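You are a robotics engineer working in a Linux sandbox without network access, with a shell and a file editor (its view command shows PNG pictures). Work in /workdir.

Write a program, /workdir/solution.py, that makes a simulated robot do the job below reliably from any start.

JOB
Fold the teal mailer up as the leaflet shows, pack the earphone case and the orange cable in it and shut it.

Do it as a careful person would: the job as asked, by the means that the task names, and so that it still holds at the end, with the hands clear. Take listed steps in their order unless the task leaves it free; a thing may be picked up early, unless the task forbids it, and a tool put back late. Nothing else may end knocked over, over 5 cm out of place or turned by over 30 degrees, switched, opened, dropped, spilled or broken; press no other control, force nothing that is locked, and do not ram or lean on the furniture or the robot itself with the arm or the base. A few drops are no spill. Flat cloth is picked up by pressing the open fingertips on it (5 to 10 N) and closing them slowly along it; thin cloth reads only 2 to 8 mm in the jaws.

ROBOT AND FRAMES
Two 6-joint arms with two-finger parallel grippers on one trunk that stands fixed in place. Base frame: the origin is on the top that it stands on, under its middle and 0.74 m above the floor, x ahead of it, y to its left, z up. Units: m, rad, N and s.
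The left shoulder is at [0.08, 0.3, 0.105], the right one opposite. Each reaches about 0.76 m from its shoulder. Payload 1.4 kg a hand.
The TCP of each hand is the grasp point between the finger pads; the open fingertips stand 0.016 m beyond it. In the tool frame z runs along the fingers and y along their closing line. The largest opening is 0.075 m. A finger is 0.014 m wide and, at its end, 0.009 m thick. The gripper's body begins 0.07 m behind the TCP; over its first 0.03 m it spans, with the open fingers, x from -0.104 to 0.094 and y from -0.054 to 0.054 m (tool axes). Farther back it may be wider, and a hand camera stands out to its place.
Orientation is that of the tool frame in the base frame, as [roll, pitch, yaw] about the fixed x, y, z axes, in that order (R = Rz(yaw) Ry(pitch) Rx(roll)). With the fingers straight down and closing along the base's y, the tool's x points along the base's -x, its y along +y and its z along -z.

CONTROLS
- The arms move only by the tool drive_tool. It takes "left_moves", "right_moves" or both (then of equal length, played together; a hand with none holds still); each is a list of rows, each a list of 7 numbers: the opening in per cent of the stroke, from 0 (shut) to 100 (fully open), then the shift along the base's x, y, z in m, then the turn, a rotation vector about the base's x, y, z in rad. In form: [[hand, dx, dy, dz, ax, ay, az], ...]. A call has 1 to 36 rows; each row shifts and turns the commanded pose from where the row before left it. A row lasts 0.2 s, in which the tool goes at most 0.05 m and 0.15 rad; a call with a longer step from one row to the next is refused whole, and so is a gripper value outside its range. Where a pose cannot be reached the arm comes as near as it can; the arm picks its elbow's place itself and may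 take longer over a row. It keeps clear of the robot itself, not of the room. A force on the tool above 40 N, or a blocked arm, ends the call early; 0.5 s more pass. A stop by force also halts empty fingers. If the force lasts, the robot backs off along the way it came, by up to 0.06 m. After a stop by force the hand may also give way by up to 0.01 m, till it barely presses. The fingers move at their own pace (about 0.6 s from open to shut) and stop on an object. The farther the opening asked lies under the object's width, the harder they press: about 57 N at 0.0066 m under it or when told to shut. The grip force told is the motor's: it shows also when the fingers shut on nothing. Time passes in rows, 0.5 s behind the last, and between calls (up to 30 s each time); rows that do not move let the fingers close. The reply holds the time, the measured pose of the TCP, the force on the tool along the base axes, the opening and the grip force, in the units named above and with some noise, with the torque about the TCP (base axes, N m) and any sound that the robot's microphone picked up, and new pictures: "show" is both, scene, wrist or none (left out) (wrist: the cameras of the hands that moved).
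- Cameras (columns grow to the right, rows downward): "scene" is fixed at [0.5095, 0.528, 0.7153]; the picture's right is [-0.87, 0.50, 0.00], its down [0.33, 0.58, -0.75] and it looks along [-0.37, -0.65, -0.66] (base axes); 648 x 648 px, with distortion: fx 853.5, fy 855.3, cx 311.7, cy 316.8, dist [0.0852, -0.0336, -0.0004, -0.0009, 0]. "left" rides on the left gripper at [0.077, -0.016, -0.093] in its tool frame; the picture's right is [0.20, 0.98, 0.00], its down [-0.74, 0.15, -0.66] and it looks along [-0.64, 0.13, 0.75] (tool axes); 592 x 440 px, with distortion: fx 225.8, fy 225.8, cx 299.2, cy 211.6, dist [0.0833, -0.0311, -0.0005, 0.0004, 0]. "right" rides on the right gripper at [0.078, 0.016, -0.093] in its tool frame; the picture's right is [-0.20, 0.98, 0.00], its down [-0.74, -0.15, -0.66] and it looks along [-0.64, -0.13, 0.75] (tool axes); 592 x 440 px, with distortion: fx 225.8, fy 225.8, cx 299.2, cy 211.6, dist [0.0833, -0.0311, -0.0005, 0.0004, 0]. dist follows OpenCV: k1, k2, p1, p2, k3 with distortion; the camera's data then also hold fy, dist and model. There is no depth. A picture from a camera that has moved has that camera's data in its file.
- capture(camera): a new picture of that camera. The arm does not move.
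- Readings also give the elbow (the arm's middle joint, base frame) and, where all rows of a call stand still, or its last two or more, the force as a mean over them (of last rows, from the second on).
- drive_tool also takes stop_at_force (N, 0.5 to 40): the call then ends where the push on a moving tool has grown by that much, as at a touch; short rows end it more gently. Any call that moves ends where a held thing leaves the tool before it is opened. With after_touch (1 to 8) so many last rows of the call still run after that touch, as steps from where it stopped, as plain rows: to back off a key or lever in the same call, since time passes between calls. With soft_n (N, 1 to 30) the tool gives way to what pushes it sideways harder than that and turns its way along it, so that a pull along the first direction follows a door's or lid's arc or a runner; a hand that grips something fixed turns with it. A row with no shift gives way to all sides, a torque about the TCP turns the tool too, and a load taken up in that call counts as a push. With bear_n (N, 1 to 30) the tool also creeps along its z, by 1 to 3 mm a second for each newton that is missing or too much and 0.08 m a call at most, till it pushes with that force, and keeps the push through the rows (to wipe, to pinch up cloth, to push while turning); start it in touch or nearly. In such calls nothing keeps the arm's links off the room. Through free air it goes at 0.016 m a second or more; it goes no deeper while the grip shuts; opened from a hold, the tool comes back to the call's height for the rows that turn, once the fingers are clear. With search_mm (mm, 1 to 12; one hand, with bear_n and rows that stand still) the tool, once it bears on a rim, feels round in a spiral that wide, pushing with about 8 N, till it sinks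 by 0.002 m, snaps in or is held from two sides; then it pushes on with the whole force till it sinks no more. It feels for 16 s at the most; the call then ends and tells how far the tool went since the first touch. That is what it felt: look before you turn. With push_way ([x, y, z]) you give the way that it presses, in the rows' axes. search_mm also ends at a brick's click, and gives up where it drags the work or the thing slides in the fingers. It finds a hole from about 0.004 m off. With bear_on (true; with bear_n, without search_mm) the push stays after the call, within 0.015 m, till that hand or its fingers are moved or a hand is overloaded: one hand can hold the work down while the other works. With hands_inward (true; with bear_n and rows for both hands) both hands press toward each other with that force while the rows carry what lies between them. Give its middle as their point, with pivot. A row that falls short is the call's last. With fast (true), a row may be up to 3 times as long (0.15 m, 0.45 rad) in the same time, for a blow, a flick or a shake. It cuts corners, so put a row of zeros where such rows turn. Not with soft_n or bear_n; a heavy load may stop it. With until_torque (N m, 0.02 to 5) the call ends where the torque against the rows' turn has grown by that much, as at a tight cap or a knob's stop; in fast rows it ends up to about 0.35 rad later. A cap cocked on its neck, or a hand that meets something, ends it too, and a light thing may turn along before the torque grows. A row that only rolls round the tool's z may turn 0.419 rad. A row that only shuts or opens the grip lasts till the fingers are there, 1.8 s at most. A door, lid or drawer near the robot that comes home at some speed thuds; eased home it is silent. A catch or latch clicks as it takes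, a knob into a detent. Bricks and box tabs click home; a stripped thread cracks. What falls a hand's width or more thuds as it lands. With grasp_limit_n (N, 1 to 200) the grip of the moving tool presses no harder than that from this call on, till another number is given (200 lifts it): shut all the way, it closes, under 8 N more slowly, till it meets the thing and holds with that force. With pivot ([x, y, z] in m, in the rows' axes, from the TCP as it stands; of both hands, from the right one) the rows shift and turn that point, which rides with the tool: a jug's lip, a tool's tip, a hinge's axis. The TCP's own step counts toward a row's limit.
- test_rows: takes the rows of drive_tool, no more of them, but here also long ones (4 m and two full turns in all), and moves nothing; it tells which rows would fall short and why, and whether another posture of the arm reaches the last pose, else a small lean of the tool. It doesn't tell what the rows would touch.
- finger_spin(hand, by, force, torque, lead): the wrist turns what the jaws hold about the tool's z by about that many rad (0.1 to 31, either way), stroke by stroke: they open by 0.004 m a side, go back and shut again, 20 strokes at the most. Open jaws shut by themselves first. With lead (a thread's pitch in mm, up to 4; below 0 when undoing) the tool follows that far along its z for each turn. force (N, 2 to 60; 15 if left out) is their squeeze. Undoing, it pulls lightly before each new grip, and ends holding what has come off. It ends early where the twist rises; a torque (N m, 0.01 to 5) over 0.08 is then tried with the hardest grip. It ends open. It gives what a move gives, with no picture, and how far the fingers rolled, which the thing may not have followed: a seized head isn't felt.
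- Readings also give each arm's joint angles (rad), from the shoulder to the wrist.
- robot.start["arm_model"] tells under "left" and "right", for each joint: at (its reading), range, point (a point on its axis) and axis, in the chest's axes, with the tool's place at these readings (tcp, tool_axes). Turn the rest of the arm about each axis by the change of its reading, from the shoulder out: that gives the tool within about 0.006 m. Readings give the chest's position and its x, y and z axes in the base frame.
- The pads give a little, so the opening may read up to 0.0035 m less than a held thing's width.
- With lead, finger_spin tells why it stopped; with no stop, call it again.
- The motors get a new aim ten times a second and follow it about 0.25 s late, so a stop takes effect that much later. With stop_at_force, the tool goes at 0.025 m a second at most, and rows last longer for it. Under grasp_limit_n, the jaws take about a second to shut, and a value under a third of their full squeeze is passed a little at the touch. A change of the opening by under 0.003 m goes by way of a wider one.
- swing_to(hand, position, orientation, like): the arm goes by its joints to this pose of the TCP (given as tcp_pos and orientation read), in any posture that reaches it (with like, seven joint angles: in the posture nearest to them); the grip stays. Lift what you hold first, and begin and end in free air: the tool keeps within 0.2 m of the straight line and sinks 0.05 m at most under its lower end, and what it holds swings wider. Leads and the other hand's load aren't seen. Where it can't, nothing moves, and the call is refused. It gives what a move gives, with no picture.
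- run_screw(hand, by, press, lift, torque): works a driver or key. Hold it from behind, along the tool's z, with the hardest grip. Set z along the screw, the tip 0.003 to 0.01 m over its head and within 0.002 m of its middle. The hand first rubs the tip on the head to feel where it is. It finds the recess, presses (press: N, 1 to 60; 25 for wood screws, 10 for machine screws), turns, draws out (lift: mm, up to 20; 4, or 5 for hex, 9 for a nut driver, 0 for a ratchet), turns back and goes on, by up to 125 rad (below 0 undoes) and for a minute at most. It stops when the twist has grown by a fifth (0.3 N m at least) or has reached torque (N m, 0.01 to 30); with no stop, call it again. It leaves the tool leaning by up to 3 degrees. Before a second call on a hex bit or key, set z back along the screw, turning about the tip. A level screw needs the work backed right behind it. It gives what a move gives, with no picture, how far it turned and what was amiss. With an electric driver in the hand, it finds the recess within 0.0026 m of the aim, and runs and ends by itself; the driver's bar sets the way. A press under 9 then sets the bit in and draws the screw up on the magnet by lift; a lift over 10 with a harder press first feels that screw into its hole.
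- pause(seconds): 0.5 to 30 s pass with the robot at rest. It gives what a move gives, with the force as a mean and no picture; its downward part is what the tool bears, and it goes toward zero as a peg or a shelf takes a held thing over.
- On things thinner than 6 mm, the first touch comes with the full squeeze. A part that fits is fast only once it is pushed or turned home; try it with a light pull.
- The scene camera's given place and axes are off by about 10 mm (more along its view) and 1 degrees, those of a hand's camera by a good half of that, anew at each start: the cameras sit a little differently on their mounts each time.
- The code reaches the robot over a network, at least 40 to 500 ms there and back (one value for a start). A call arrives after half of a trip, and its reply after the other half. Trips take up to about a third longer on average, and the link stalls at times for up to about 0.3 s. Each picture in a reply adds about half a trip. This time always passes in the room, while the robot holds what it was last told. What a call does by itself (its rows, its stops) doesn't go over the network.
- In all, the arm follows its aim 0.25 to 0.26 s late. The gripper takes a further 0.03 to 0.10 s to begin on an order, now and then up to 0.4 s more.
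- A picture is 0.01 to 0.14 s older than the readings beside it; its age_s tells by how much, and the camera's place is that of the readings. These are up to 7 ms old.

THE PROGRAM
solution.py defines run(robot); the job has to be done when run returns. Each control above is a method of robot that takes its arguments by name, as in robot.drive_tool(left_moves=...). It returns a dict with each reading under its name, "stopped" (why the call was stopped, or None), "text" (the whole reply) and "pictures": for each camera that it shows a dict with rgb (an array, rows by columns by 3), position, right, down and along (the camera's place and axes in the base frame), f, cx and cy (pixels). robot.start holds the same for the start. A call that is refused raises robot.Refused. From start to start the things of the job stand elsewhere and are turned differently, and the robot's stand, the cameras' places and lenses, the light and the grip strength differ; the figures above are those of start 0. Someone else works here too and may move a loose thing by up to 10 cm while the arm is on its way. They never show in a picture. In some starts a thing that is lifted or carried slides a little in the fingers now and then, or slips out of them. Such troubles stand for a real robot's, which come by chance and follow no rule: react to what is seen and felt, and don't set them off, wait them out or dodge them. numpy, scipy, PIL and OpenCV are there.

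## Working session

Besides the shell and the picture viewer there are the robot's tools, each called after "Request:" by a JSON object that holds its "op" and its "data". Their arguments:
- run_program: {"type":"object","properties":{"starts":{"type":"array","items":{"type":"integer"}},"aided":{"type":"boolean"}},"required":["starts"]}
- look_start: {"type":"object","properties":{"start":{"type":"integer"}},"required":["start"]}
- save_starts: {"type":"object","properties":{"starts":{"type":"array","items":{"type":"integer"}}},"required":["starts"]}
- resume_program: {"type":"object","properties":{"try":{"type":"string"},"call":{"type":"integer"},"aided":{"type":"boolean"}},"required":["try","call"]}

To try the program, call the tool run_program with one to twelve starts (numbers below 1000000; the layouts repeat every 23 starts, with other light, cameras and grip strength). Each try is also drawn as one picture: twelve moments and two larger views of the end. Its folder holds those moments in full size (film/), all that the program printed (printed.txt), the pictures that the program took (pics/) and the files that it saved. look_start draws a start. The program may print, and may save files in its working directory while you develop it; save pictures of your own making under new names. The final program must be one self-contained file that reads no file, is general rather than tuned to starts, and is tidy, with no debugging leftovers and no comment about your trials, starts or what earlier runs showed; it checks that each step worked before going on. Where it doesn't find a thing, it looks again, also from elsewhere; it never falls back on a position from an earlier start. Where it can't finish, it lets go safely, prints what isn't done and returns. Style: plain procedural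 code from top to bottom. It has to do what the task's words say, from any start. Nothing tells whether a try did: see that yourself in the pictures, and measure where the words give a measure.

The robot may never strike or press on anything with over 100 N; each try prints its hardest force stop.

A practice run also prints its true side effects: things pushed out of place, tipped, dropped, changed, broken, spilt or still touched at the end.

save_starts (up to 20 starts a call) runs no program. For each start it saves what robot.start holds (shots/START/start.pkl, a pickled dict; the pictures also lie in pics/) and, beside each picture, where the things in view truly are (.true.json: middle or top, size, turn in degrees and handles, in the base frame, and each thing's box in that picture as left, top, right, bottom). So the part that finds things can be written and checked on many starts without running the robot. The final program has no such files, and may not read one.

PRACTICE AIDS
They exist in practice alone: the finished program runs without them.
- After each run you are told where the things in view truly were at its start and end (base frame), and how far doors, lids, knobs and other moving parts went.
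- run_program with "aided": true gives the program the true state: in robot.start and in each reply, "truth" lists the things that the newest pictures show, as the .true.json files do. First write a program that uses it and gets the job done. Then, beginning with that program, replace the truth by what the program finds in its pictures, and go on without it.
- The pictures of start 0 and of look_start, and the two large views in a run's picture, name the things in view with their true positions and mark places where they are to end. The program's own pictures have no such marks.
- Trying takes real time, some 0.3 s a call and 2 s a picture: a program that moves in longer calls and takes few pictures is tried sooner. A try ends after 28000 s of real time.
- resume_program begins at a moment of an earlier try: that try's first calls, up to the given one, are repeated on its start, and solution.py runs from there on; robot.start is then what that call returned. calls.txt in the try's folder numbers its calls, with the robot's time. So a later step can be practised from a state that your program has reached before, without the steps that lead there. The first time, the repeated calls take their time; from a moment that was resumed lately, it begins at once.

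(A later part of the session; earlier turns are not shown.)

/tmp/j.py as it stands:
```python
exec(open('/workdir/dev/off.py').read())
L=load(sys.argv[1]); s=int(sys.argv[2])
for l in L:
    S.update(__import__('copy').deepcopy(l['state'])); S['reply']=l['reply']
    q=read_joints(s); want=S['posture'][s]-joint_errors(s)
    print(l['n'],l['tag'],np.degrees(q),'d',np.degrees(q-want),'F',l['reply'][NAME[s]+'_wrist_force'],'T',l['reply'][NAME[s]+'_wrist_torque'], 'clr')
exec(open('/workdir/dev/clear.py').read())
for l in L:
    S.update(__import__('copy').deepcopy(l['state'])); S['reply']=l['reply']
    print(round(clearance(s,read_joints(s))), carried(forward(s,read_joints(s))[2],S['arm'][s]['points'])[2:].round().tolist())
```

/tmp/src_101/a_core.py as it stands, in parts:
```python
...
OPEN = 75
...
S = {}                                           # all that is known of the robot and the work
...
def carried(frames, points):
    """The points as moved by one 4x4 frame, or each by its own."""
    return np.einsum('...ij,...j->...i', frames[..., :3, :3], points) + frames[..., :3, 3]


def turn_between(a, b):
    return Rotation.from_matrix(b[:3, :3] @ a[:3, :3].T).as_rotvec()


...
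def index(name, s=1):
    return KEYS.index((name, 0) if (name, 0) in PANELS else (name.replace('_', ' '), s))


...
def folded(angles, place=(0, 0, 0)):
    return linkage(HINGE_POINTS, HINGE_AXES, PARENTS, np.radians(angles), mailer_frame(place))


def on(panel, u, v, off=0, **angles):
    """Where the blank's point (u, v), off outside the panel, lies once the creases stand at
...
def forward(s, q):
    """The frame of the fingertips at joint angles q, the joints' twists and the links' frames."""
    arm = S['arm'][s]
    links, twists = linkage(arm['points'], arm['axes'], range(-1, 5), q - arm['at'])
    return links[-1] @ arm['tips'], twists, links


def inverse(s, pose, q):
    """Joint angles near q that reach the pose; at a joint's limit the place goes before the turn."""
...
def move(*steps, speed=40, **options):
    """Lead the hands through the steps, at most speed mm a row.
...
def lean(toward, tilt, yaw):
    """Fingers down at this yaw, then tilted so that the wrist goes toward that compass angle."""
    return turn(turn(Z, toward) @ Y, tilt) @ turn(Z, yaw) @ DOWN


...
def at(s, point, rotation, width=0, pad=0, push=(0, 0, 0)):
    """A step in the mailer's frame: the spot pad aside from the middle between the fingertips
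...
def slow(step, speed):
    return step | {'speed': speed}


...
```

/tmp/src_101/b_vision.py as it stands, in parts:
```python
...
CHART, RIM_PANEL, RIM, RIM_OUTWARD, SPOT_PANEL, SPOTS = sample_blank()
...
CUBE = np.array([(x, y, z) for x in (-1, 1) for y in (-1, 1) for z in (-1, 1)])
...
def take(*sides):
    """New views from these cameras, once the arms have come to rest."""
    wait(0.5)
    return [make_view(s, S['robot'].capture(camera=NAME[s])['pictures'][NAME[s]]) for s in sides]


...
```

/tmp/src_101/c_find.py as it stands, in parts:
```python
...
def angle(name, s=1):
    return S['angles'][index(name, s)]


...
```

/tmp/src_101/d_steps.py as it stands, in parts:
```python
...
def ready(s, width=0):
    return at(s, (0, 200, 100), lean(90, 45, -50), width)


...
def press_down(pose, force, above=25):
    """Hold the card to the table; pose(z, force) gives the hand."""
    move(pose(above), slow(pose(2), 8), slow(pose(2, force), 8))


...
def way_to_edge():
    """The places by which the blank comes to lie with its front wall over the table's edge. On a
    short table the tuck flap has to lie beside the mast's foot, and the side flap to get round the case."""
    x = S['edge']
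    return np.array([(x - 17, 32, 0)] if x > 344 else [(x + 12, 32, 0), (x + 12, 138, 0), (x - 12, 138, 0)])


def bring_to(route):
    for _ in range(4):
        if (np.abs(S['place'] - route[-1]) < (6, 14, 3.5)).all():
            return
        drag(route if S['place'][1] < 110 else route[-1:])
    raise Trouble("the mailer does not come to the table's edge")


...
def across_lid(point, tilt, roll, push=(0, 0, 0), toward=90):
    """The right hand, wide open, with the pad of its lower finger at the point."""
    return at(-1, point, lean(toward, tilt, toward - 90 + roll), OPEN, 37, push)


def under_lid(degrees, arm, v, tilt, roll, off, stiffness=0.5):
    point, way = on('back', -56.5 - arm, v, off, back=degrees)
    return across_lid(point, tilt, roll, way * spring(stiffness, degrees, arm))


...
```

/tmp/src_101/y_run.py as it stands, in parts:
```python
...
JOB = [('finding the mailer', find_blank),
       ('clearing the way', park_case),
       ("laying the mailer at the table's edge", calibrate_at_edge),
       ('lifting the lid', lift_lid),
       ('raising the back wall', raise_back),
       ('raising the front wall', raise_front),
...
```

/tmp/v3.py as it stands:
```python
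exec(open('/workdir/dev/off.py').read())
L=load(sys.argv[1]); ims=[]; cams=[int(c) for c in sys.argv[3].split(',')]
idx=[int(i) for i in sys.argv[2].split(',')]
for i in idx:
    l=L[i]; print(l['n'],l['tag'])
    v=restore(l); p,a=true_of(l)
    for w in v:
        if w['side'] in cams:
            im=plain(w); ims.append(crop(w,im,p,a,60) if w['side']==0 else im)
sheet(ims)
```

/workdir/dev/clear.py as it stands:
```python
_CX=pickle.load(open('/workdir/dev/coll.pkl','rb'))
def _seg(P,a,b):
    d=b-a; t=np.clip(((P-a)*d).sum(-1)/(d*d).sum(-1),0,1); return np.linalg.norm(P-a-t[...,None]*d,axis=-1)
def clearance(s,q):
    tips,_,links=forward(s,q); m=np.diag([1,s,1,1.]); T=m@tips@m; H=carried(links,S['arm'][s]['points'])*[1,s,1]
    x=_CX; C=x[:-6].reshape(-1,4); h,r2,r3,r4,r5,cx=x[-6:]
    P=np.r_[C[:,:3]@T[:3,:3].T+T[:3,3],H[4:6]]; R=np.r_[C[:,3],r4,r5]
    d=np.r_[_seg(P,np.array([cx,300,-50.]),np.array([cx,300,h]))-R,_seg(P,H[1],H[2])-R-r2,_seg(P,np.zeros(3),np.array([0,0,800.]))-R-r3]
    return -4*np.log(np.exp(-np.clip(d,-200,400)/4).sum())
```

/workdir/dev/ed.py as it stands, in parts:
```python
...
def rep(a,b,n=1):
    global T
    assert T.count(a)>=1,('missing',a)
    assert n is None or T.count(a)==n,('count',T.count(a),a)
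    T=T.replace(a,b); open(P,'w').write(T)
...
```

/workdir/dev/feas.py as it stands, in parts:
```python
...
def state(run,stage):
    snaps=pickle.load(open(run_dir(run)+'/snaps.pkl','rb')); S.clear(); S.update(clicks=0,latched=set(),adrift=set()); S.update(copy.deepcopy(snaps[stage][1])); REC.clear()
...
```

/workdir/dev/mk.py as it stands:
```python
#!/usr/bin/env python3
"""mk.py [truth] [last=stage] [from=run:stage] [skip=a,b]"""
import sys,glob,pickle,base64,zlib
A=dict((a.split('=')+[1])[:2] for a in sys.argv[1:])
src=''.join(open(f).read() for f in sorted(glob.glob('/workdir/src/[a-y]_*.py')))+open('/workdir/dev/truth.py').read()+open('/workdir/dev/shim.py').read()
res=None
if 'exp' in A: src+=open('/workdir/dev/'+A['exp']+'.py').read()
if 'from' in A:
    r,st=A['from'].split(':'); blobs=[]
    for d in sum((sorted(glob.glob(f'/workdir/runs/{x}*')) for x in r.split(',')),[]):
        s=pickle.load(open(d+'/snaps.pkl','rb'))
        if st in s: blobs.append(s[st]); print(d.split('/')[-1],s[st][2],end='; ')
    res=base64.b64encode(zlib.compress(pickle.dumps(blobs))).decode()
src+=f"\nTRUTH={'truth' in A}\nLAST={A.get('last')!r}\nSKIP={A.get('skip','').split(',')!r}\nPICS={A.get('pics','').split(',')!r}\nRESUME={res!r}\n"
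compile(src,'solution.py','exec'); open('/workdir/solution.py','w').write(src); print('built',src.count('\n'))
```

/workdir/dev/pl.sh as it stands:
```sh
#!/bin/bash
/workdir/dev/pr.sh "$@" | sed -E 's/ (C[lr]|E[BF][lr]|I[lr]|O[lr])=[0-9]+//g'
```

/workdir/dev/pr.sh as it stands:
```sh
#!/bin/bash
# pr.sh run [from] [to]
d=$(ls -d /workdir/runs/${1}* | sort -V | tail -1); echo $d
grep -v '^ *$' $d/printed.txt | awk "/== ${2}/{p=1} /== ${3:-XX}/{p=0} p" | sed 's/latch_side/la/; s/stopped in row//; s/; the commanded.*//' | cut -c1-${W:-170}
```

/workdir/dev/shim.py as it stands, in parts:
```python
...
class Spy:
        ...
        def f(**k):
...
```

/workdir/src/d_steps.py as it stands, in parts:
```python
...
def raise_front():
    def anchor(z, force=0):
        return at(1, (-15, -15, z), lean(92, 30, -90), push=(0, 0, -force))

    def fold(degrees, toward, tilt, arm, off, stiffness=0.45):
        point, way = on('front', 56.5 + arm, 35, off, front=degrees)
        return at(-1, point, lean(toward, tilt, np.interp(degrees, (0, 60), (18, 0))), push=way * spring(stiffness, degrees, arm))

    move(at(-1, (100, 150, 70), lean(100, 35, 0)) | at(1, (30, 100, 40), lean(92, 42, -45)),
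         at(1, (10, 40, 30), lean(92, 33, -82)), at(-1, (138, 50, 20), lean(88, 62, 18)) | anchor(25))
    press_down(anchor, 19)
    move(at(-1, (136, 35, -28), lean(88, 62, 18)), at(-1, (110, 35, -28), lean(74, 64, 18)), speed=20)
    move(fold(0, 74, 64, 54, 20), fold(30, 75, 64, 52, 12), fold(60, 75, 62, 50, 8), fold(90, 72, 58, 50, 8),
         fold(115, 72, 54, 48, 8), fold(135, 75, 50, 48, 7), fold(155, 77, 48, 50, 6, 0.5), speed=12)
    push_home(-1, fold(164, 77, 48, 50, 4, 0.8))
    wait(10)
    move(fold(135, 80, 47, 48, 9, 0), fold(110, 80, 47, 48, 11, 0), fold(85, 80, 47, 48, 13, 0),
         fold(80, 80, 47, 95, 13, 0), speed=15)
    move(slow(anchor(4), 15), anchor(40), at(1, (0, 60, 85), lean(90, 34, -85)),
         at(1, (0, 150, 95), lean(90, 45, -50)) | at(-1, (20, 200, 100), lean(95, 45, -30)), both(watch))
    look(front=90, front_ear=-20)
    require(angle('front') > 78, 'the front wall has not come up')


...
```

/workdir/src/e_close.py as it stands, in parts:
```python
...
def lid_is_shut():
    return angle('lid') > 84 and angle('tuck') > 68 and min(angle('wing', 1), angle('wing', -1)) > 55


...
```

View /tmp/a.png

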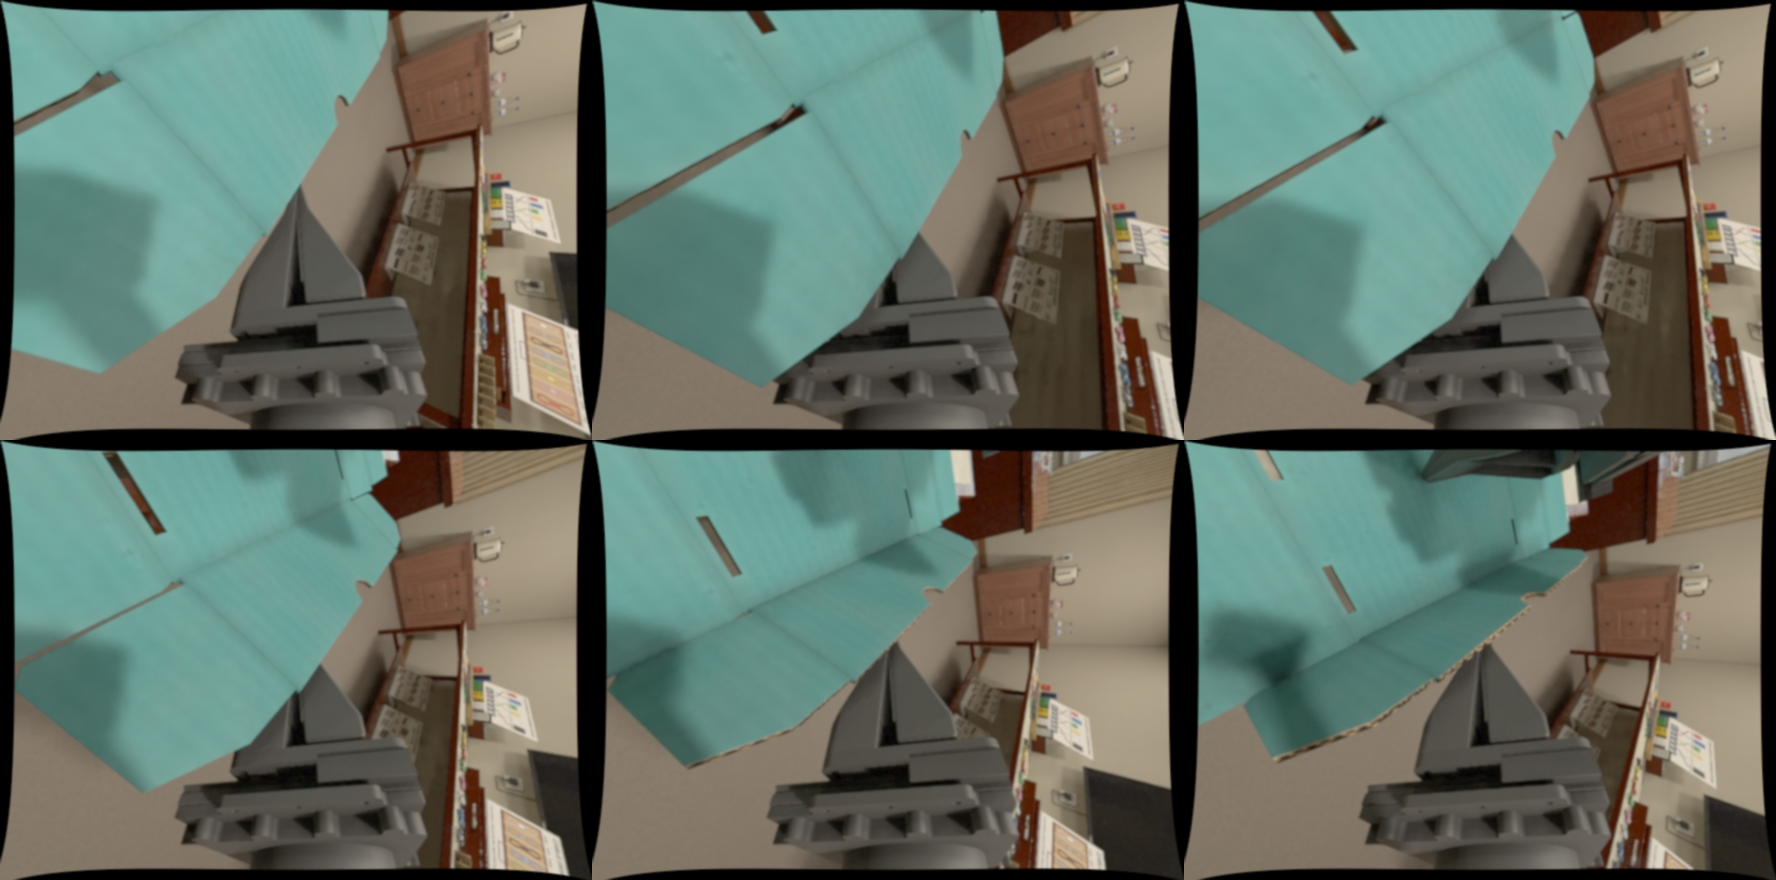

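```bash
cd /workdir && cat > /tmp/g1.py <<'EOF'
exec(open('/workdir/dev/feas.py').read())
def gaps(s,tips,panels):
    fr=folded(S['angles'],S['place'])[0]; ks=[index(*p) for p in panels]
    P=carried(fr[RIM_PANEL],RIM+1.5*Z)[np.isin(RIM_PANEL,ks)]
    P=carried(np.linalg.inv(tips),P)
    finger=np.array([(7,0,-1),(7,4,-1),(-7,0,-1),(-7,4,-1),(8,12,-28),(10,0,-84),(10,20,-84),(-62,0,-84),(-62,20,-84)])
    parts=[finger*[1,side,1] for side in (1,-1)]+[CUBE*[36,54,20]+[-18,0,-105],CUBE*[15,15,15]+[77,-16*s,-125]]
    g=[(P@h[:,:3].T+h[:,3]).max(1).min() for h in (ConvexHull(p).equations for p in parts)]
    return min(g[:2]),g[2],g[3]
def fold(degrees, v, toward, tilt, arm, off, yaw):
    point, way = on('front', 56.5 + arm, v, off, front=degrees)
    return degrees,at(-1, point, lean(toward, tilt, yaw))
def P(u,v,z,toward,tilt,yaw): return 0,at(-1,(u,v,z),lean(toward,tilt,yaw))
for P0 in ((344,24,6),(373,25,5),(314,135,1)):
    state('101_start108','front'); S['place']=np.array(P0,float); S['angles'][:]=0; S['angles'][index('back')]=72
    for name,seq in eval(sys.argv[1]).items():
        q=S['posture'][-1]; q=inverse(-1,at(-1,(100,150,70),lean(100,35,0))[-1][0],q); t=''
        for F,st in seq:
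            S['angles'][index('front')]=F
            q=inverse(-1,st[-1][0],q); tips=forward(-1,q)[0]
            t+=' [%d: e%d w%d,%d f%d b%d c%d]'%(F,np.degrees(q[2]),np.degrees(q[3]),np.degrees(q[4]),*gaps(-1,tips,[('front',0),('front ear',-1),('outer',-1),('inner',-1)]))
        print(P0,name,t)
EOF
python3 /tmp/g1.py "dict(old=[P(138,50,20,88,62,18),P(136,35,-28,88,62,18),P(110,35,-28,74,64,18),fold(0,35,74,64,54,20,18),fold(30,35,75,64,52,12,9),fold(60,35,75,62,50,8,0),fold(90,35,72,58,50,8,0),fold(115,35,72,54,48,8,0),fold(135,35,75,50,48,7,0),fold(155,35,77,48,50,6,0)], new=[P(138,75,20,88,62,18),P(136,75,-28,88,62,18),P(110,75,-24,82,64,18),fold(0,75,82,64,54,16,18),fold(30,62,82,64,52,12,9),fold(60,45,80,62,50,8,0),fold(90,35,76,58,50,8,0)])"
```

```text
(344, 24, 6) old  [0: e59 w48,28 f18 b15 c57] [0: e63 w37,29 f8 b0 c34] [0: e27 w79,26 f-1 b-4 c38] [0: e26 w80,26 f-5 b-4 c43] [30: e30 w80,26 f-2 b0 c44] [60: e45 w74,28 f0 b3 c42] [90: e52 w75,32 f5 b7 c42] [115: e65 w68,36 f8 b13 c49] [135: e78 w57,40 f8 b17 c54] [155: e87 w49,42 f6 b19 c58]
(344, 24, 6) new  [0: e57 w54,28 f18 b35 c60] [0: e60 w47,28 f15 b14 c36] [0: e58 w58,26 f-5 b15 c36] [0: e57 w59,26 f-5 b19 c42] [30: e58 w60,25 f-4 b12 c40] [60: e61 w61,28 f-1 b3 c44] [90: e62 w65,32 f4 b5 c42]
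(373, 25, 5) old  [0: e43 w56,28 f18 b15 c57] [0: e48 w45,29 f8 b0 c34] [0: e20 w77,26 f-7 b-10 c33] [0: e20 w77,26 f-8 b-10 c38] [30: e20 w79,26 f-4 b-2 c41] [60: e24 w84,28 f0 b2 c42] [90: e34 w84,32 f4 b6 c42] [115: e51 w75,36 f8 b13 c49] [135: e67 w62,40 f8 b17 c54] [155: e77 w54,42 f6 b19 c58]
(373, 25, 5) new  [0: e40 w62,28 f18 b35 c60] [0: e45 w54,28 f15 b14 c36] [0: e41 w67,26 f-5 b15 c36] [0: e40 w68,26 f-5 b19 c42] [30: e40 w69,25 f-4 b12 c40] [60: e45 w68,28 f-1 b3 c44] [90: e47 w72,32 f4 b5 c42]
(314, 135, 1) old  [0: e79 w11,35 f18 b15 c57] [0: e79 w3,36 f8 b0 c34] [0: e65 w27,28 f-1 b-4 c38] [0: e65 w28,28 f-5 b-4 c43] [30: e65 w30,28 f-2 b0 c44] [60: e70 w32,31 f0 b3 c42] [90: e70 w40,34 f5 b7 c42] [115: e76 w38,38 f8 b13 c49] [135: e84 w33,44 f8 b17 c54] [155: e91 w27,47 f6 b19 c58]
(314, 135, 1) new  [0: e82 w14,34 f18 b35 c60] [0: e84 w6,34 f15 b14 c36] [0: e85 w10,29 f-5 b15 c36] [0: e85 w12,29 f-5 b19 c42] [30: e83 w15,30 f-4 b12 c40] [60: e80 w21,33 f-1 b3 c44] [90: e77 w31,35 f4 b5 c42]
```

```bash
cd /workdir && sed -n '1,/^def P(/p' /tmp/g1.py > /tmp/g2.py && cat >> /tmp/g2.py <<'EOF'
import itertools
state('101_start108','front'); S['place']=np.array((373,25,5.)); S['angles'][:]=0; S['angles'][index('back')]=72
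q0=inverse(-1,at(-1,(100,150,70),lean(100,35,0))[-1][0],S['posture'][-1]); q0=inverse(-1,at(-1,(136,35,-28),lean(88,62,18))[-1][0],q0)
res=[]
for v,tw,tl,yaw in itertools.product((35,45,55,65),(76,80,84),(58,64,70),(0,18,36,54)):
    out=[]
    for F,arm,off in ((0,54,20),(15,54,15),(30,52,12),(45,51,10)):
        S['angles'][index('front')]=F
        st=fold(F,v,tw,tl,arm,off,yaw*(1-F/120))[1]; q=inverse(-1,st[-1][0],q0); tips=forward(-1,q)[0]
        e=gaps(-1,tips,[('front ear',-1),('outer',-1),('inner',-1)]); f=gaps(-1,tips,[('front',0)])
        out.append((np.degrees(q[2]),e[0],f[0],min(e[1],f[1]),min(e[2],f[2]),np.degrees(np.linalg.norm(turn_between(tips,st[-1][0])))))
    o=np.array(out); res.append((o[:,3].min(),(v,tw,tl,yaw),o[:,0].min(),o[:,1],o[:,2],o[:,4].min(),o[:,5].max()))
for r in sorted(res,key=lambda r:-r[0]):
    if r[2]>33 and r[5]>12 and r[6]<4 and r[0]>3: print('b%d'%r[0],r[1],'elbow %d'%r[2],'ear',r[3].round(),'wall',r[4].round(),'cam %d'%r[5])
EOF
python3 /tmp/g2.py | head -50
```

```text
b11 (65, 80, 58, 54) elbow 43 ear [-8. -7. -6. -4.] wall [-5. -3. -4. -4.] cam 56
b11 (65, 80, 58, 36) elbow 36 ear [-7. -6. -5. -4.] wall [-5. -4. -3. -3.] cam 46
b9 (65, 84, 58, 0) elbow 44 ear [-7. -5. -5. -3.] wall [-5. -5. -4. -4.] cam 31
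b9 (65, 84, 58, 36) elbow 51 ear [-7. -7. -6. -5.] wall [-6. -5. -4. -3.] cam 45
b9 (65, 84, 58, 54) elbow 56 ear [-8. -7. -6. -6.] wall [-5. -4. -5. -4.] cam 54
b9 (65, 84, 58, 18) elbow 47 ear [-7. -7. -6. -4.] wall [-6. -5. -4. -4.] cam 36
b9 (65, 80, 64, 54) elbow 41 ear [-8. -7. -6. -4.] wall [-2. -3. -2. -2.] cam 50
b8 (65, 80, 70, 54) elbow 36 ear [-5. -5. -5. -3.] wall [ 1. -0. -1.  0.] cam 45
b7 (65, 84, 64, 18) elbow 47 ear [-7. -6. -5. -4.] wall [-4. -5. -5. -4.] cam 34
b7 (65, 84, 64, 36) elbow 51 ear [-8. -7. -7. -5.] wall [-4. -5. -4. -3.] cam 40
b7 (65, 84, 64, 0) elbow 45 ear [-6. -4. -4. -2.] wall [-4. -5. -5. -4.] cam 25
b7 (65, 84, 64, 54) elbow 56 ear [-8. -7. -7. -6.] wall [-3. -4. -3. -3.] cam 49
b6 (65, 84, 70, 36) elbow 50 ear [-5. -5. -5. -4.] wall [-2. -3. -3. -2.] cam 34
b6 (65, 84, 70, 0) elbow 45 ear [-7. -5. -4. -3.] wall [-1. -4. -5. -4.] cam 19
b6 (65, 84, 70, 18) elbow 47 ear [-6. -4. -4. -2.] wall [-2. -4. -4. -3.] cam 32
b6 (65, 84, 70, 54) elbow 55 ear [-6. -7. -7. -5.] wall [-0. -1. -2. -1.] cam 43
```

```bash
cd /workdir && W=230 dev/pl.sh 101_start109 lift back | sed -n '12,24p'; W=230 dev/pl.sh 101_start132 lift back | sed -n '10,24p'; grep -n "" runs/101_start109/calls.txt | sed -n '96,103p' | cut -c1-250; python3 /tmp/v3.py 101_start109 12,13 0,1,-1 
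```

```text
[95] lift_lid:10 l(105,61,29) e(0,1,4) w0 r(-162,-138,48) e(1,1,3) w75 | 314,133,1  
[96] lift_lid:12 l(103,61,-14) e(0,1,7) w0 | 316,133,1 tilt10 B=-4 F=-3 L=-2
[97] lift_lid:13 r(-166,-91,48) e(0,-1,3) w74 | 316,133,1 tilt10 
[98] lift_lid:14 l(8,60,47) e(2,0,2) w0 | 316,133,1 tilt8 B=-1 EBl=-2 F=-2
[99] press_down:2 l(7,63,0) e(0,3,-2) w0 | 315,133,1  B=6 L=2 Wr=10
[100] lift_lid:16 r(-121,-152,102) e(2,0,0) w75 | 321,132,4  B=-0 Wr=38
[101] lift_lid:19 l(24,173,126) e(-1,1,1) w75 r(5,-172,125) e(-1,-1,0) w75 | 321,132,4  
[105] LOOK lift_lid:20 321,132,4 F=-2 Wr=38 || off 0,0,0  [0.95]
Trouble in lifting the lid: the lid has not come up
[106] withdraw:16 l(28,188,212) e(3,-2,-1) w75 | 321,132,4  
[107] withdraw:16 r(3,-190,210) e(-1,-1,-4) w75 | 321,132,4  
[108] withdraw:19 l(29,209,212) e(1,-1,0) w75 | 321,132,4  
[109] withdraw:19 r(4,-212,209) e(1,-2,-2) w75 | 321,132,4  
[89] drag:26 l(78,175,68) e(1,1,-2) w0 r(81,-169,66) e(0,-4,-4) w0 | 314,134,-1  EFl=-1 EFr=-1
[93] LOOK drag:27 314,134,-1  || off -1,0,1  [0.95]
[94] lift_lid:10 l(102,61,29) e(1,-1,4) w0 r(-159,-141,48) e(1,1,3) w74 | 314,134,-1  
[95] lift_lid:12 l(101,61,-14) e(0,-1,7) w0 | 315,134,-1 tilt11 B=-4 F=-4 L=-3
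[96] lift_lid:13 r(-164,-94,48) e(1,-2,2) w75 | 315,134,-1 tilt11 
[97] lift_lid:14 l(8,59,47) e(2,-1,2) w0 | 314,134,-1 tilt8 B=-1 F=-2
[98] press_down:2 l(6,62,-1) e(0,1,-3) w0 | 314,134,-1  B=6 L=2 Wr=9
[99] lift_lid:16 r(-113,-158,101) e(1,0,0) w75 | 317,134,1  B=0 Wr=36
[100] lift_lid:19 l(21,171,126) e(0,-1,1) w75 r(13,-173,126) e(-1,-1,1) w75 | 317,134,1  
[104] LOOK lift_lid:20 317,134,1 F=-2 Wr=36 || off 0,-1,1  [0.95]
Trouble in lifting the lid: the lid has not come up
[105] withdraw:16 l(23,187,212) e(1,-1,-2) w75 | 317,134,1  
[106] withdraw:16 r(12,-190,212) e(-1,0,-2) w75 | 317,134,1  
[107] withdraw:19 l(25,209,212) e(2,-1,0) w75 | 317,134,1  
[108] withdraw:19 r(14,-212,212) e(1,-1,0) w75 | 317,134,1  
96:96 142.5 s drive_tool
97:97 144.0 s drive_tool
98:98 147.7 s drive_tool
99:99 150.9 s drive_tool
100:100 158.4 s drive_tool
101:101 165.0 s drive_tool
102:102 166.2 s pause
103:103 166.4 s capture
70 calibrate:4
74 calibrate:4
```

View /tmp/a.png

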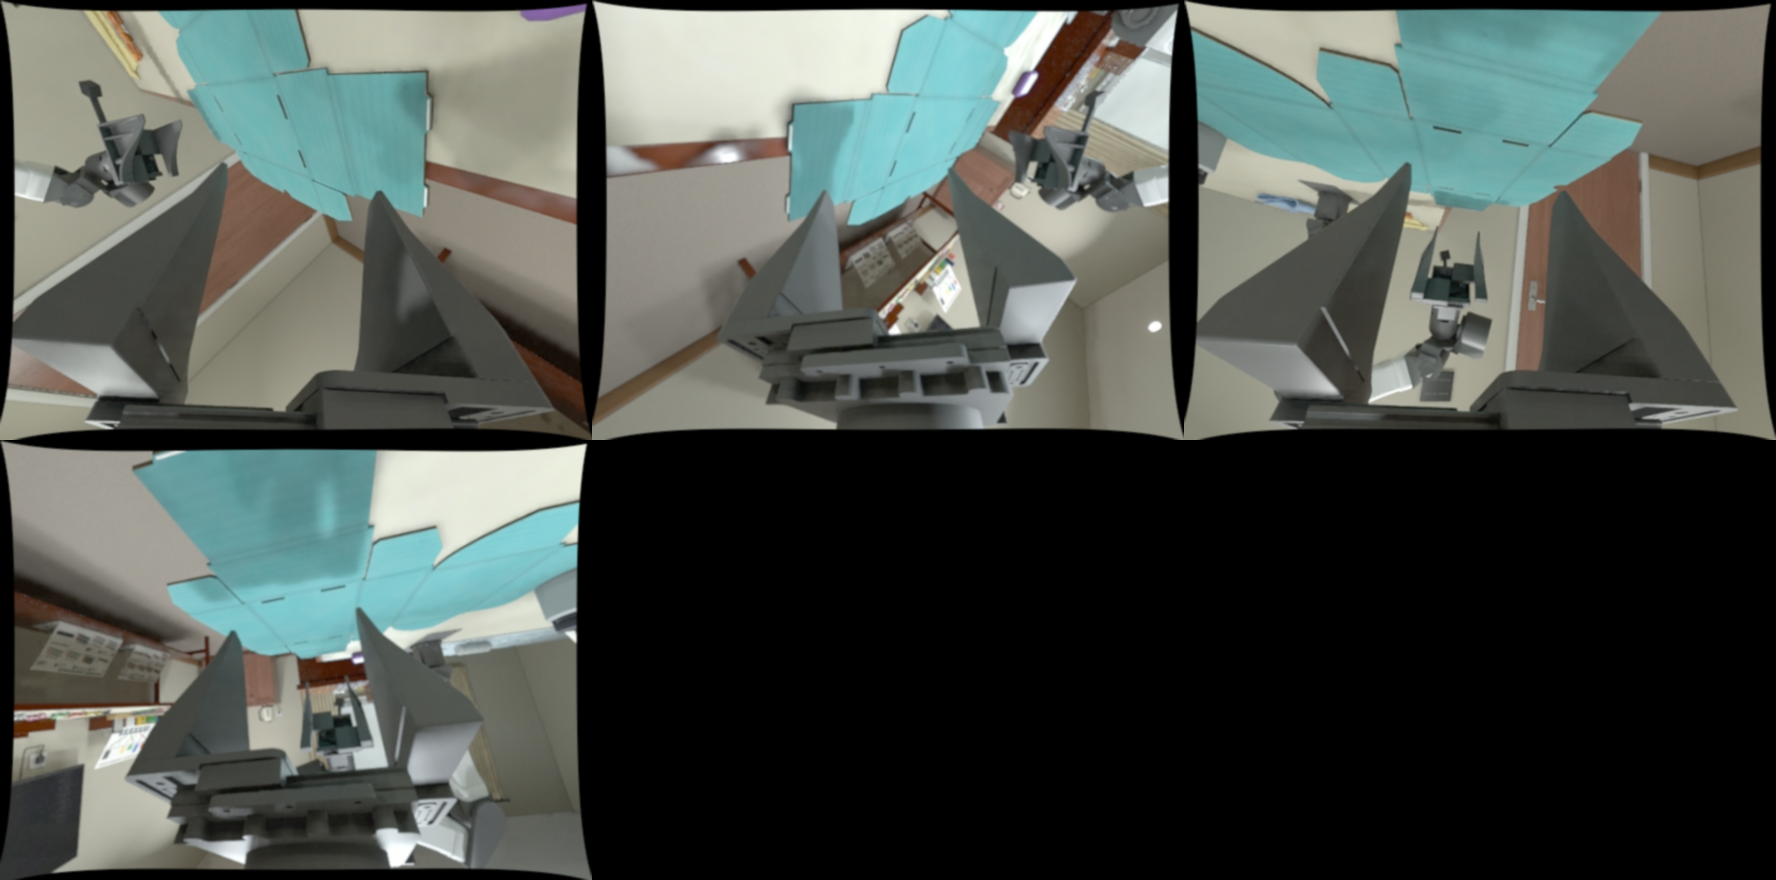

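```bash
cd /workdir && python3 /tmp/v3.py 101_start109 15,16 0,1,-1; W=230 dev/pl.sh 100_start97 lift back | head -12
```

```text
84 drag:17
94 drag:27
/workdir/runs/100_start97
== lift 63 t79
[64] lift_lid:11 l(105,60,29) e(1,0,4) w0 r(-161,-142,47) e(0,-2,2) w75 | 334,29,1  
[65] lift_lid:13 l(101,62,-12) e(0,0,6) w0 | 336,29,0 tilt14 F=-2
[66] lift_lid:14 r(-162,-94,48) e(2,-1,2) w75 | 336,29,0 tilt14 
[67] lift_lid:15 l(6,60,43) e(1,0,-2) w0 | 335,29,0 tilt8 
[68] press_down:2 l(5,62,-1) e(-1,2,-3) w0 f24 | 335,29,0  B=7 L=3 Wr=10
[69] lift_lid:17 r(-107,-162,101) e(-3,1,0) w75 | 334,30,0  B=46 Wr=9
[70] lift_lid:20 l(19,174,125) e(0,2,0) w75 r(25,-173,126) e(0,-1,1) w75 | 334,29,0  
[74] LOOK lift_lid:21 334,29,0 B=46 EFr=-2 F=-2 Wr=9 || off 1,0,0  [0.94]
```

View /tmp/a.png

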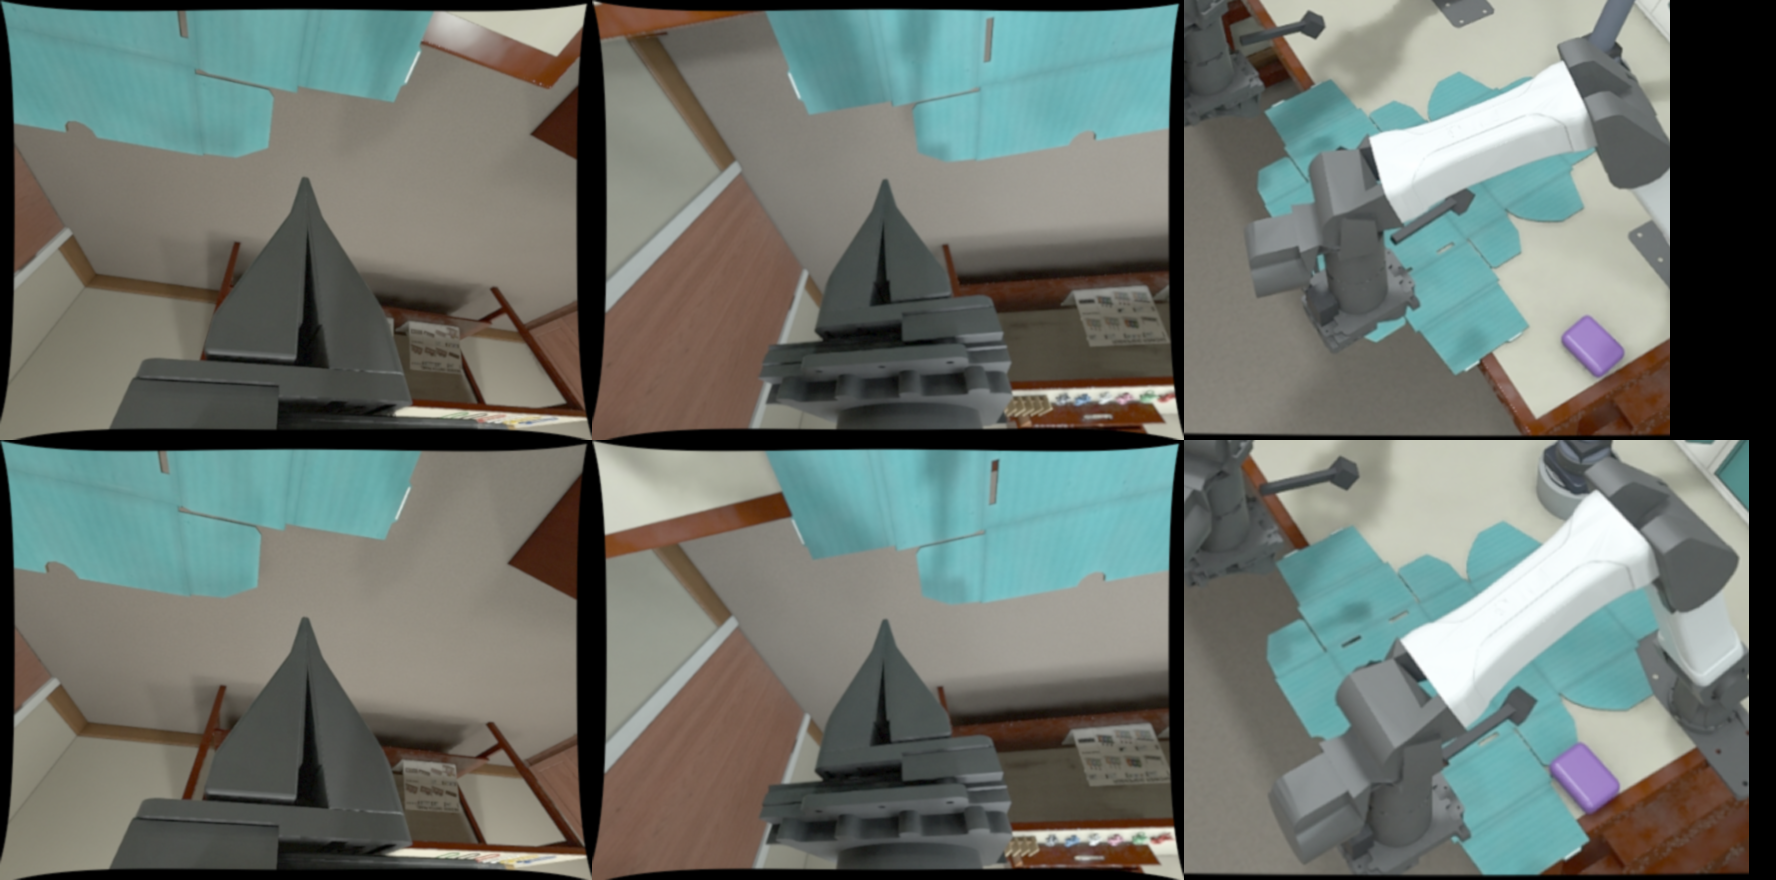

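```bash
cd /workdir && cat > /tmp/e.py <<'EOF'
exec(open('/workdir/dev/ed.py').read())
f('d')
rep("""    def fold(degrees, toward, tilt, arm, off, stiffness=0.45):
        point, way = on('front', 56.5 + arm, 35, off, front=degrees)
""","""    def fold(degrees, toward, tilt, arm, off, stiffness=0.45):
        point, way = on('front', 56.5 + arm, np.interp(degrees, (0, 30, 90), (70, 62, 35)), off, front=degrees)
""")
rep("at(-1, (138, 50, 20), lean(88, 62, 18)) | anchor(25))","at(-1, (138, 72, 20), lean(88, 60, 18)) | anchor(25))")
rep("move(at(-1, (136, 35, -28), lean(88, 62, 18)), at(-1, (110, 35, -28), lean(74, 64, 18)), speed=20)","move(at(-1, (136, 70, -30), lean(88, 60, 18)), at(-1, (110, 70, -30), lean(82, 61, 18)), speed=15)")
rep("move(fold(0, 74, 64, 54, 20), fold(30, 75, 64, 52, 12), fold(60, 75, 62, 50, 8), fold(90, 72, 58, 50, 8),\n         fold(115, 72, 54, 48, 8),","move(fold(0, 82, 61, 54, 20), fold(30, 81, 61, 52, 12), fold(60, 79, 61, 50, 8), fold(90, 76, 58, 50, 8),\n         fold(115, 74, 54, 48, 8),")
f('e')
rep("return angle('lid') > 84 and","return angle('back') + angle('lid') > 166 and")
EOF
cat dev/ed.py; python3 /tmp/e.py; cat > dev/x3.py <<'EOF'

def lift_lid():
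    def lever(z):
        return at(1, (104, 60, z), lean(150, 15, -30))

    def anchor(z, force=0):
        return at(1, (min(8, ledge - 22), 60, z), lean(88, 54, 0), push=(0, 0, -force))

    bring_to(way_to_edge())
    ledge = S['edge'] + 20 - S['place'][0]
    move(lever(70) | ready(-1, OPEN), lever(25) | across_lid((-90, 165, 70), 30, 0),
         across_lid((-160, 155, 35), 62, 10), across_lid((-168, 155, 12), 66, 10))
    move(lever(-0.29 * (104 - ledge)), speed=6)
    move(across_lid((-170, 105, 12), 66, 10), speed=15)
    move(slow(lever(25), 8), anchor(45))
    press_down(anchor, 23); take(1,-1,0)
    for st in (under_lid(20, 112, 98, 66, 20, 4), under_lid(30, 111, 96, 66, 29, 2), under_lid(40, 110, 95, 66, 38, 1), under_lid(62, 108, 92, 66, 55, -2),under_lid(85, 105, 90, 66, 68, -5)):
        move(st,speed=15); take(1,-1,0)
    raise Done
JOB[3] = ('x', lift_lid)
EOF
python3 dev/mk.py from=101_start109:lift exp=x3
```

```text
"""exec me; then f('d'); rep(a,b); saved at once"""
import glob
def f(x):
    global P,T
    P=x if '/' in x else glob.glob(f'/workdir/src/{x}_*.py')[0]; T=open(P).read()
def rep(a,b,n=1):
    global T
    assert T.count(a)>=1,('missing',a)
    assert n is None or T.count(a)==n,('count',T.count(a),a)
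    T=T.replace(a,b); open(P,'w').write(T)
def between(a,b,new):
    global T
    i=T.index(a); j=T.index(b,i+1) if b else len(T); T=T[:i]+new+T[j:]; open(P,'w').write(T)
101_start109 79; built 1795
```

Request:
{"op": "resume_program", "data": {"try": "101_start109", "call": 79, "aided": true}}

```text
start 109: the program ran to its end; ended at 168 s after 49 calls; force stops 0; side effects: parcel is still touched; picture: runs/103_start109/film.png
truly, at the start (base frame, m): teal mailer middle [0.151, -0.102, 0.002], turned 113.0 degrees; earphone case middle [0.151, 0.207, 0.01], turned 90.0 degrees; teal mailer inside top [0.147, -0.103, 0.003], turned 113.0 degrees; orange cable middle [0.187, -0.385, 0.009], turned 162.0 degrees; yellow cloth middle [0.131, -0.615, 0.006]; blue towel middle [-0.143, -0.617, 0.01]; teal mailer right front ear middle [0.185, 0.038, 0.002], turned to -0.0 degrees (shut 90.0, open 0.0); teal mailer left inner wall middle [0.228, -0.28, 0.002], turned to 0.0 degrees (shut 90.0, open 0.0); teal mailer left wall top middle [0.214, -0.249, 0.002], turned to 0.0 degrees (shut 90.0, open 0.0); teal mailer left lid wing middle [0.032, -0.268, 0.002], turned to 0.0 degrees (shut 90.0, open 0.0); teal mailer left back ear middle [0.117, -0.242, 0.002], turned to 0.0 degrees (shut 90.0, open 0.0); teal mailer front wall middle [0.231, -0.067, 0.002], turned to 0.0 degrees (shut 90.0, open 0.0); teal mailer right outer wall middle [0.101, 0.013, 0.002], turned to -0.0 degrees (shut 90.0, open 0.0); teal mailer left outer wall middle [0.2, -0.217, 0.002], turned to -0.0 degrees (shut 90.0, open 0.0)
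truly, at the end (base frame, m): teal mailer middle [0.31, 0.134, 0.002], turned 95.0 degrees; earphone case middle [0.215, 0.307, 0.01], turned 93.0 degrees; teal mailer inside top [0.306, 0.134, 0.003], turned 95.0 degrees; teal mailer right outer wall middle [0.298, 0.259, 0.002], turned to 0.1 degrees (shut 90.0, open 0.0); teal mailer right wall top middle [0.295, 0.293, 0.002], turned to 0.0 degrees (shut 90.0, open 0.0); teal mailer right front ear middle [0.385, 0.256, 0.0], turned to -1.3 degrees (shut 90.0, open 0.0); teal mailer right back ear middle [0.213, 0.241, 0.002], turned to 0.8 degrees (shut 90.0, open 0.0); teal mailer front wall middle [0.397, 0.142, 0.001], turned to -1.5 degrees (shut 90.0, open 0.0); teal mailer right inner wall middle [0.292, 0.327, 0.002], turned to -0.0 degrees (shut 90.0, open 0.0); teal mailer back wall middle [0.222, 0.126, 0.002], turned to -0.0 degrees (shut 90.0, open 0.0); teal mailer left outer wall middle [0.321, 0.01, 0.002], turned to 0.3 degrees (shut 90.0, open 0.0); teal mailer left wall top middle [0.324, -0.025, 0.002], turned to -0.0 degrees (shut 90.0, open 0.0); teal mailer left back ear middle [0.234, 0.012, 0.002], turned to 0.0 degrees (shut 90.0, open 0.0); teal mailer left inner wall middle [0.327, -0.059, 0.002], turned to -0.0 degrees (shut 90.0, open 0.0); teal mailer left front ear middle [0.406, 0.027, 0.0], turned to -0.9 degrees (shut 90.0, open 0.0); teal mailer right lid wing middle [0.126, 0.223, 0.002], turned to 0.0 degrees (shut 90.0, open 0.0)
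truly, parts that move: teal mailer right front ear turns from 90 (shut) to 0 (open) degrees: -0 at the start, -2.7 to 0.2 on the way, -1.3 at the end; teal mailer left inner wall turns from 90 (shut) to 0 (open) degrees: 0 at the start, 0 to 0 on the way, -0 at the end; teal mailer left wall top turns from 90 (shut) to 0 (open) degrees: 0 at the start, 0 to 0 on the way, -0 at the end; teal mailer left lid wing turns from 90 (shut) to 0 (open) degrees: 0 at the start, 0 to 79.3 on the way, 42.2 at the end; teal mailer left back ear turns from 90 (shut) to 0 (open) degrees: 0 at the start, 0 to 0.1 on the way, 0 at the end; teal mailer front wall turns from 90 (shut) to 0 (open) degrees: 0 at the start, -3.7 to 0 on the way, -1.5 at the end; teal mailer right outer wall turns from 90 (shut) to 0 (open) degrees: -0 at the start, -0 to 0.9 on the way, 0.1 at the end; teal mailer left outer wall turns from 90 (shut) to 0 (open) degrees: -0 at the start, -0 to 0.3 on the way, 0.3 at the end
```

```bash
cd /workdir && W=170 dev/pl.sh 103 lift | grep -v REACH | tail -12; python3 /tmp/j.py 103 -1 | head -9; python3 /tmp/v3.py 103 2,3,4,5 0,1,-1
```

```text
[94] LOOK drag:27 314,133,1  || off 0,0,0  [0.95]
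[95] lift_lid:9 l(104,61,28) e(0,1,3) w0 r(-161,-140,47) e(1,0,2) w75 | 314,133,1  
[96] lift_lid:11 l(103,61,-15) e(0,1,6) w0 | 315,133,1 tilt10 B=-4 F=-4 L=-2
[97] lift_lid:12 r(-165,-91,48) e(0,-2,3) w75 | 315,133,1 tilt10 
[98] lift_lid:13 l(8,60,46) e(1,0,1) w0 | 315,133,1 tilt8 B=-1 F=-2
[99] press_down:2 l(6,63,0) e(-1,2,-2) w0 | 315,133,1  B=6 L=2 Wr=9
[104] lift_lid:16 r(-154,-86,61) e(-1,-3,-6) w75 | 315,133,1  Wr=26
[109] lift_lid:16 r(-146,-87,65) e(-4,-8,-19) w75 | 317,133,2 tilt1 B=9 T=-3 Wr=32
[114] lift_lid:16 r(-132,-80,85) e(0,-6,-12) w75 | 321,132,4  T=-1 Wr=79
[119] lift_lid:16 r(-76,-78,125) e(12,-1,9) w75 | 321,132,4  B=-0 Wr=42
[124] lift_lid:16 r(-23,-85,122) e(16,-4,3) w75 | 321,132,4  
END 128 t167 [320.6 132.2   3.9] F=-2
84 drag:17 [21.9 39.4 59.4 81.7 90.2 20.1] d [ 0.  -0.5  0.5 -0.2 -0.3  0.1] F [-1.4, -0.6, -1.5] T [0.0, 0.02, 0.0] clr
94 drag:27 [36.1 47.  46.5 86.9 90.9 37.3] d [ 0.  -0.2  0.2  0.1  0.5  0.2] F [0.4, 0.7, 0.0] T [-0.03, -0.01, 0.01] clr
103 lift_lid:14 [ 51.9   1.3 162.1 -43.6  55.   83.4] d [-0.3 -0.6  0.4 -0.6 -0.3 -0.1] F [-0.6, -2.4, 2.2] T [-0.03, -0.09, -0.01] clr
108 lift_lid:16 [ 50.6  -0.9 159.  -35.9  54.4  91.8] d [-0.1  0.   0.7  0.3  0.4 -0.7] F [-1.8, 0.2, -3.2] T [0.07, -0.1, -0.06] clr
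113 lift_lid:16 [ 48.   -2.3 156.7 -28.1  52.8  98.8] d [-0.2  0.6  1.2  2.5  1.  -1.2] F [-1.4, -2.1, -4.8] T [-0.1, -0.08, 0.04] clr
118 lift_lid:16 [ 45.2  -3.4 153.7 -24.4  50.7 106.6] d [-0.4  0.   0.9  1.7  1.1 -0.5] F [-1.9, -1.5, -1.6] T [-0.12, 0.0, -0.01] clr
123 lift_lid:16 [ 38.6  -1.3 143.5 -16.4  45.2 116.7] d [-0.9 -0.6 -0.6 -1.4  1.  -0.1] F [-1.3, -0.5, 0.0] T [-0.01, -0.01, 0.0] clr
128 lift_lid:16 [ 32.5   7.4 130.3  -1.3  40.7 116.7] d [-1.1 -0.3 -0.6 -1.3  2.4 -0.1] F [-1.1, -0.6, 0.1] T [-0.05, -0.03, -0.01] clr
116 [[234.0, -230.0, 309.0], [467.0, -136.0, 331.0], [503.0, -122.0, 256.0], [466.0, -137.0, 221.0]]
103 lift_lid:14
108 lift_lid:16
113 lift_lid:16
118 lift_lid:16
```

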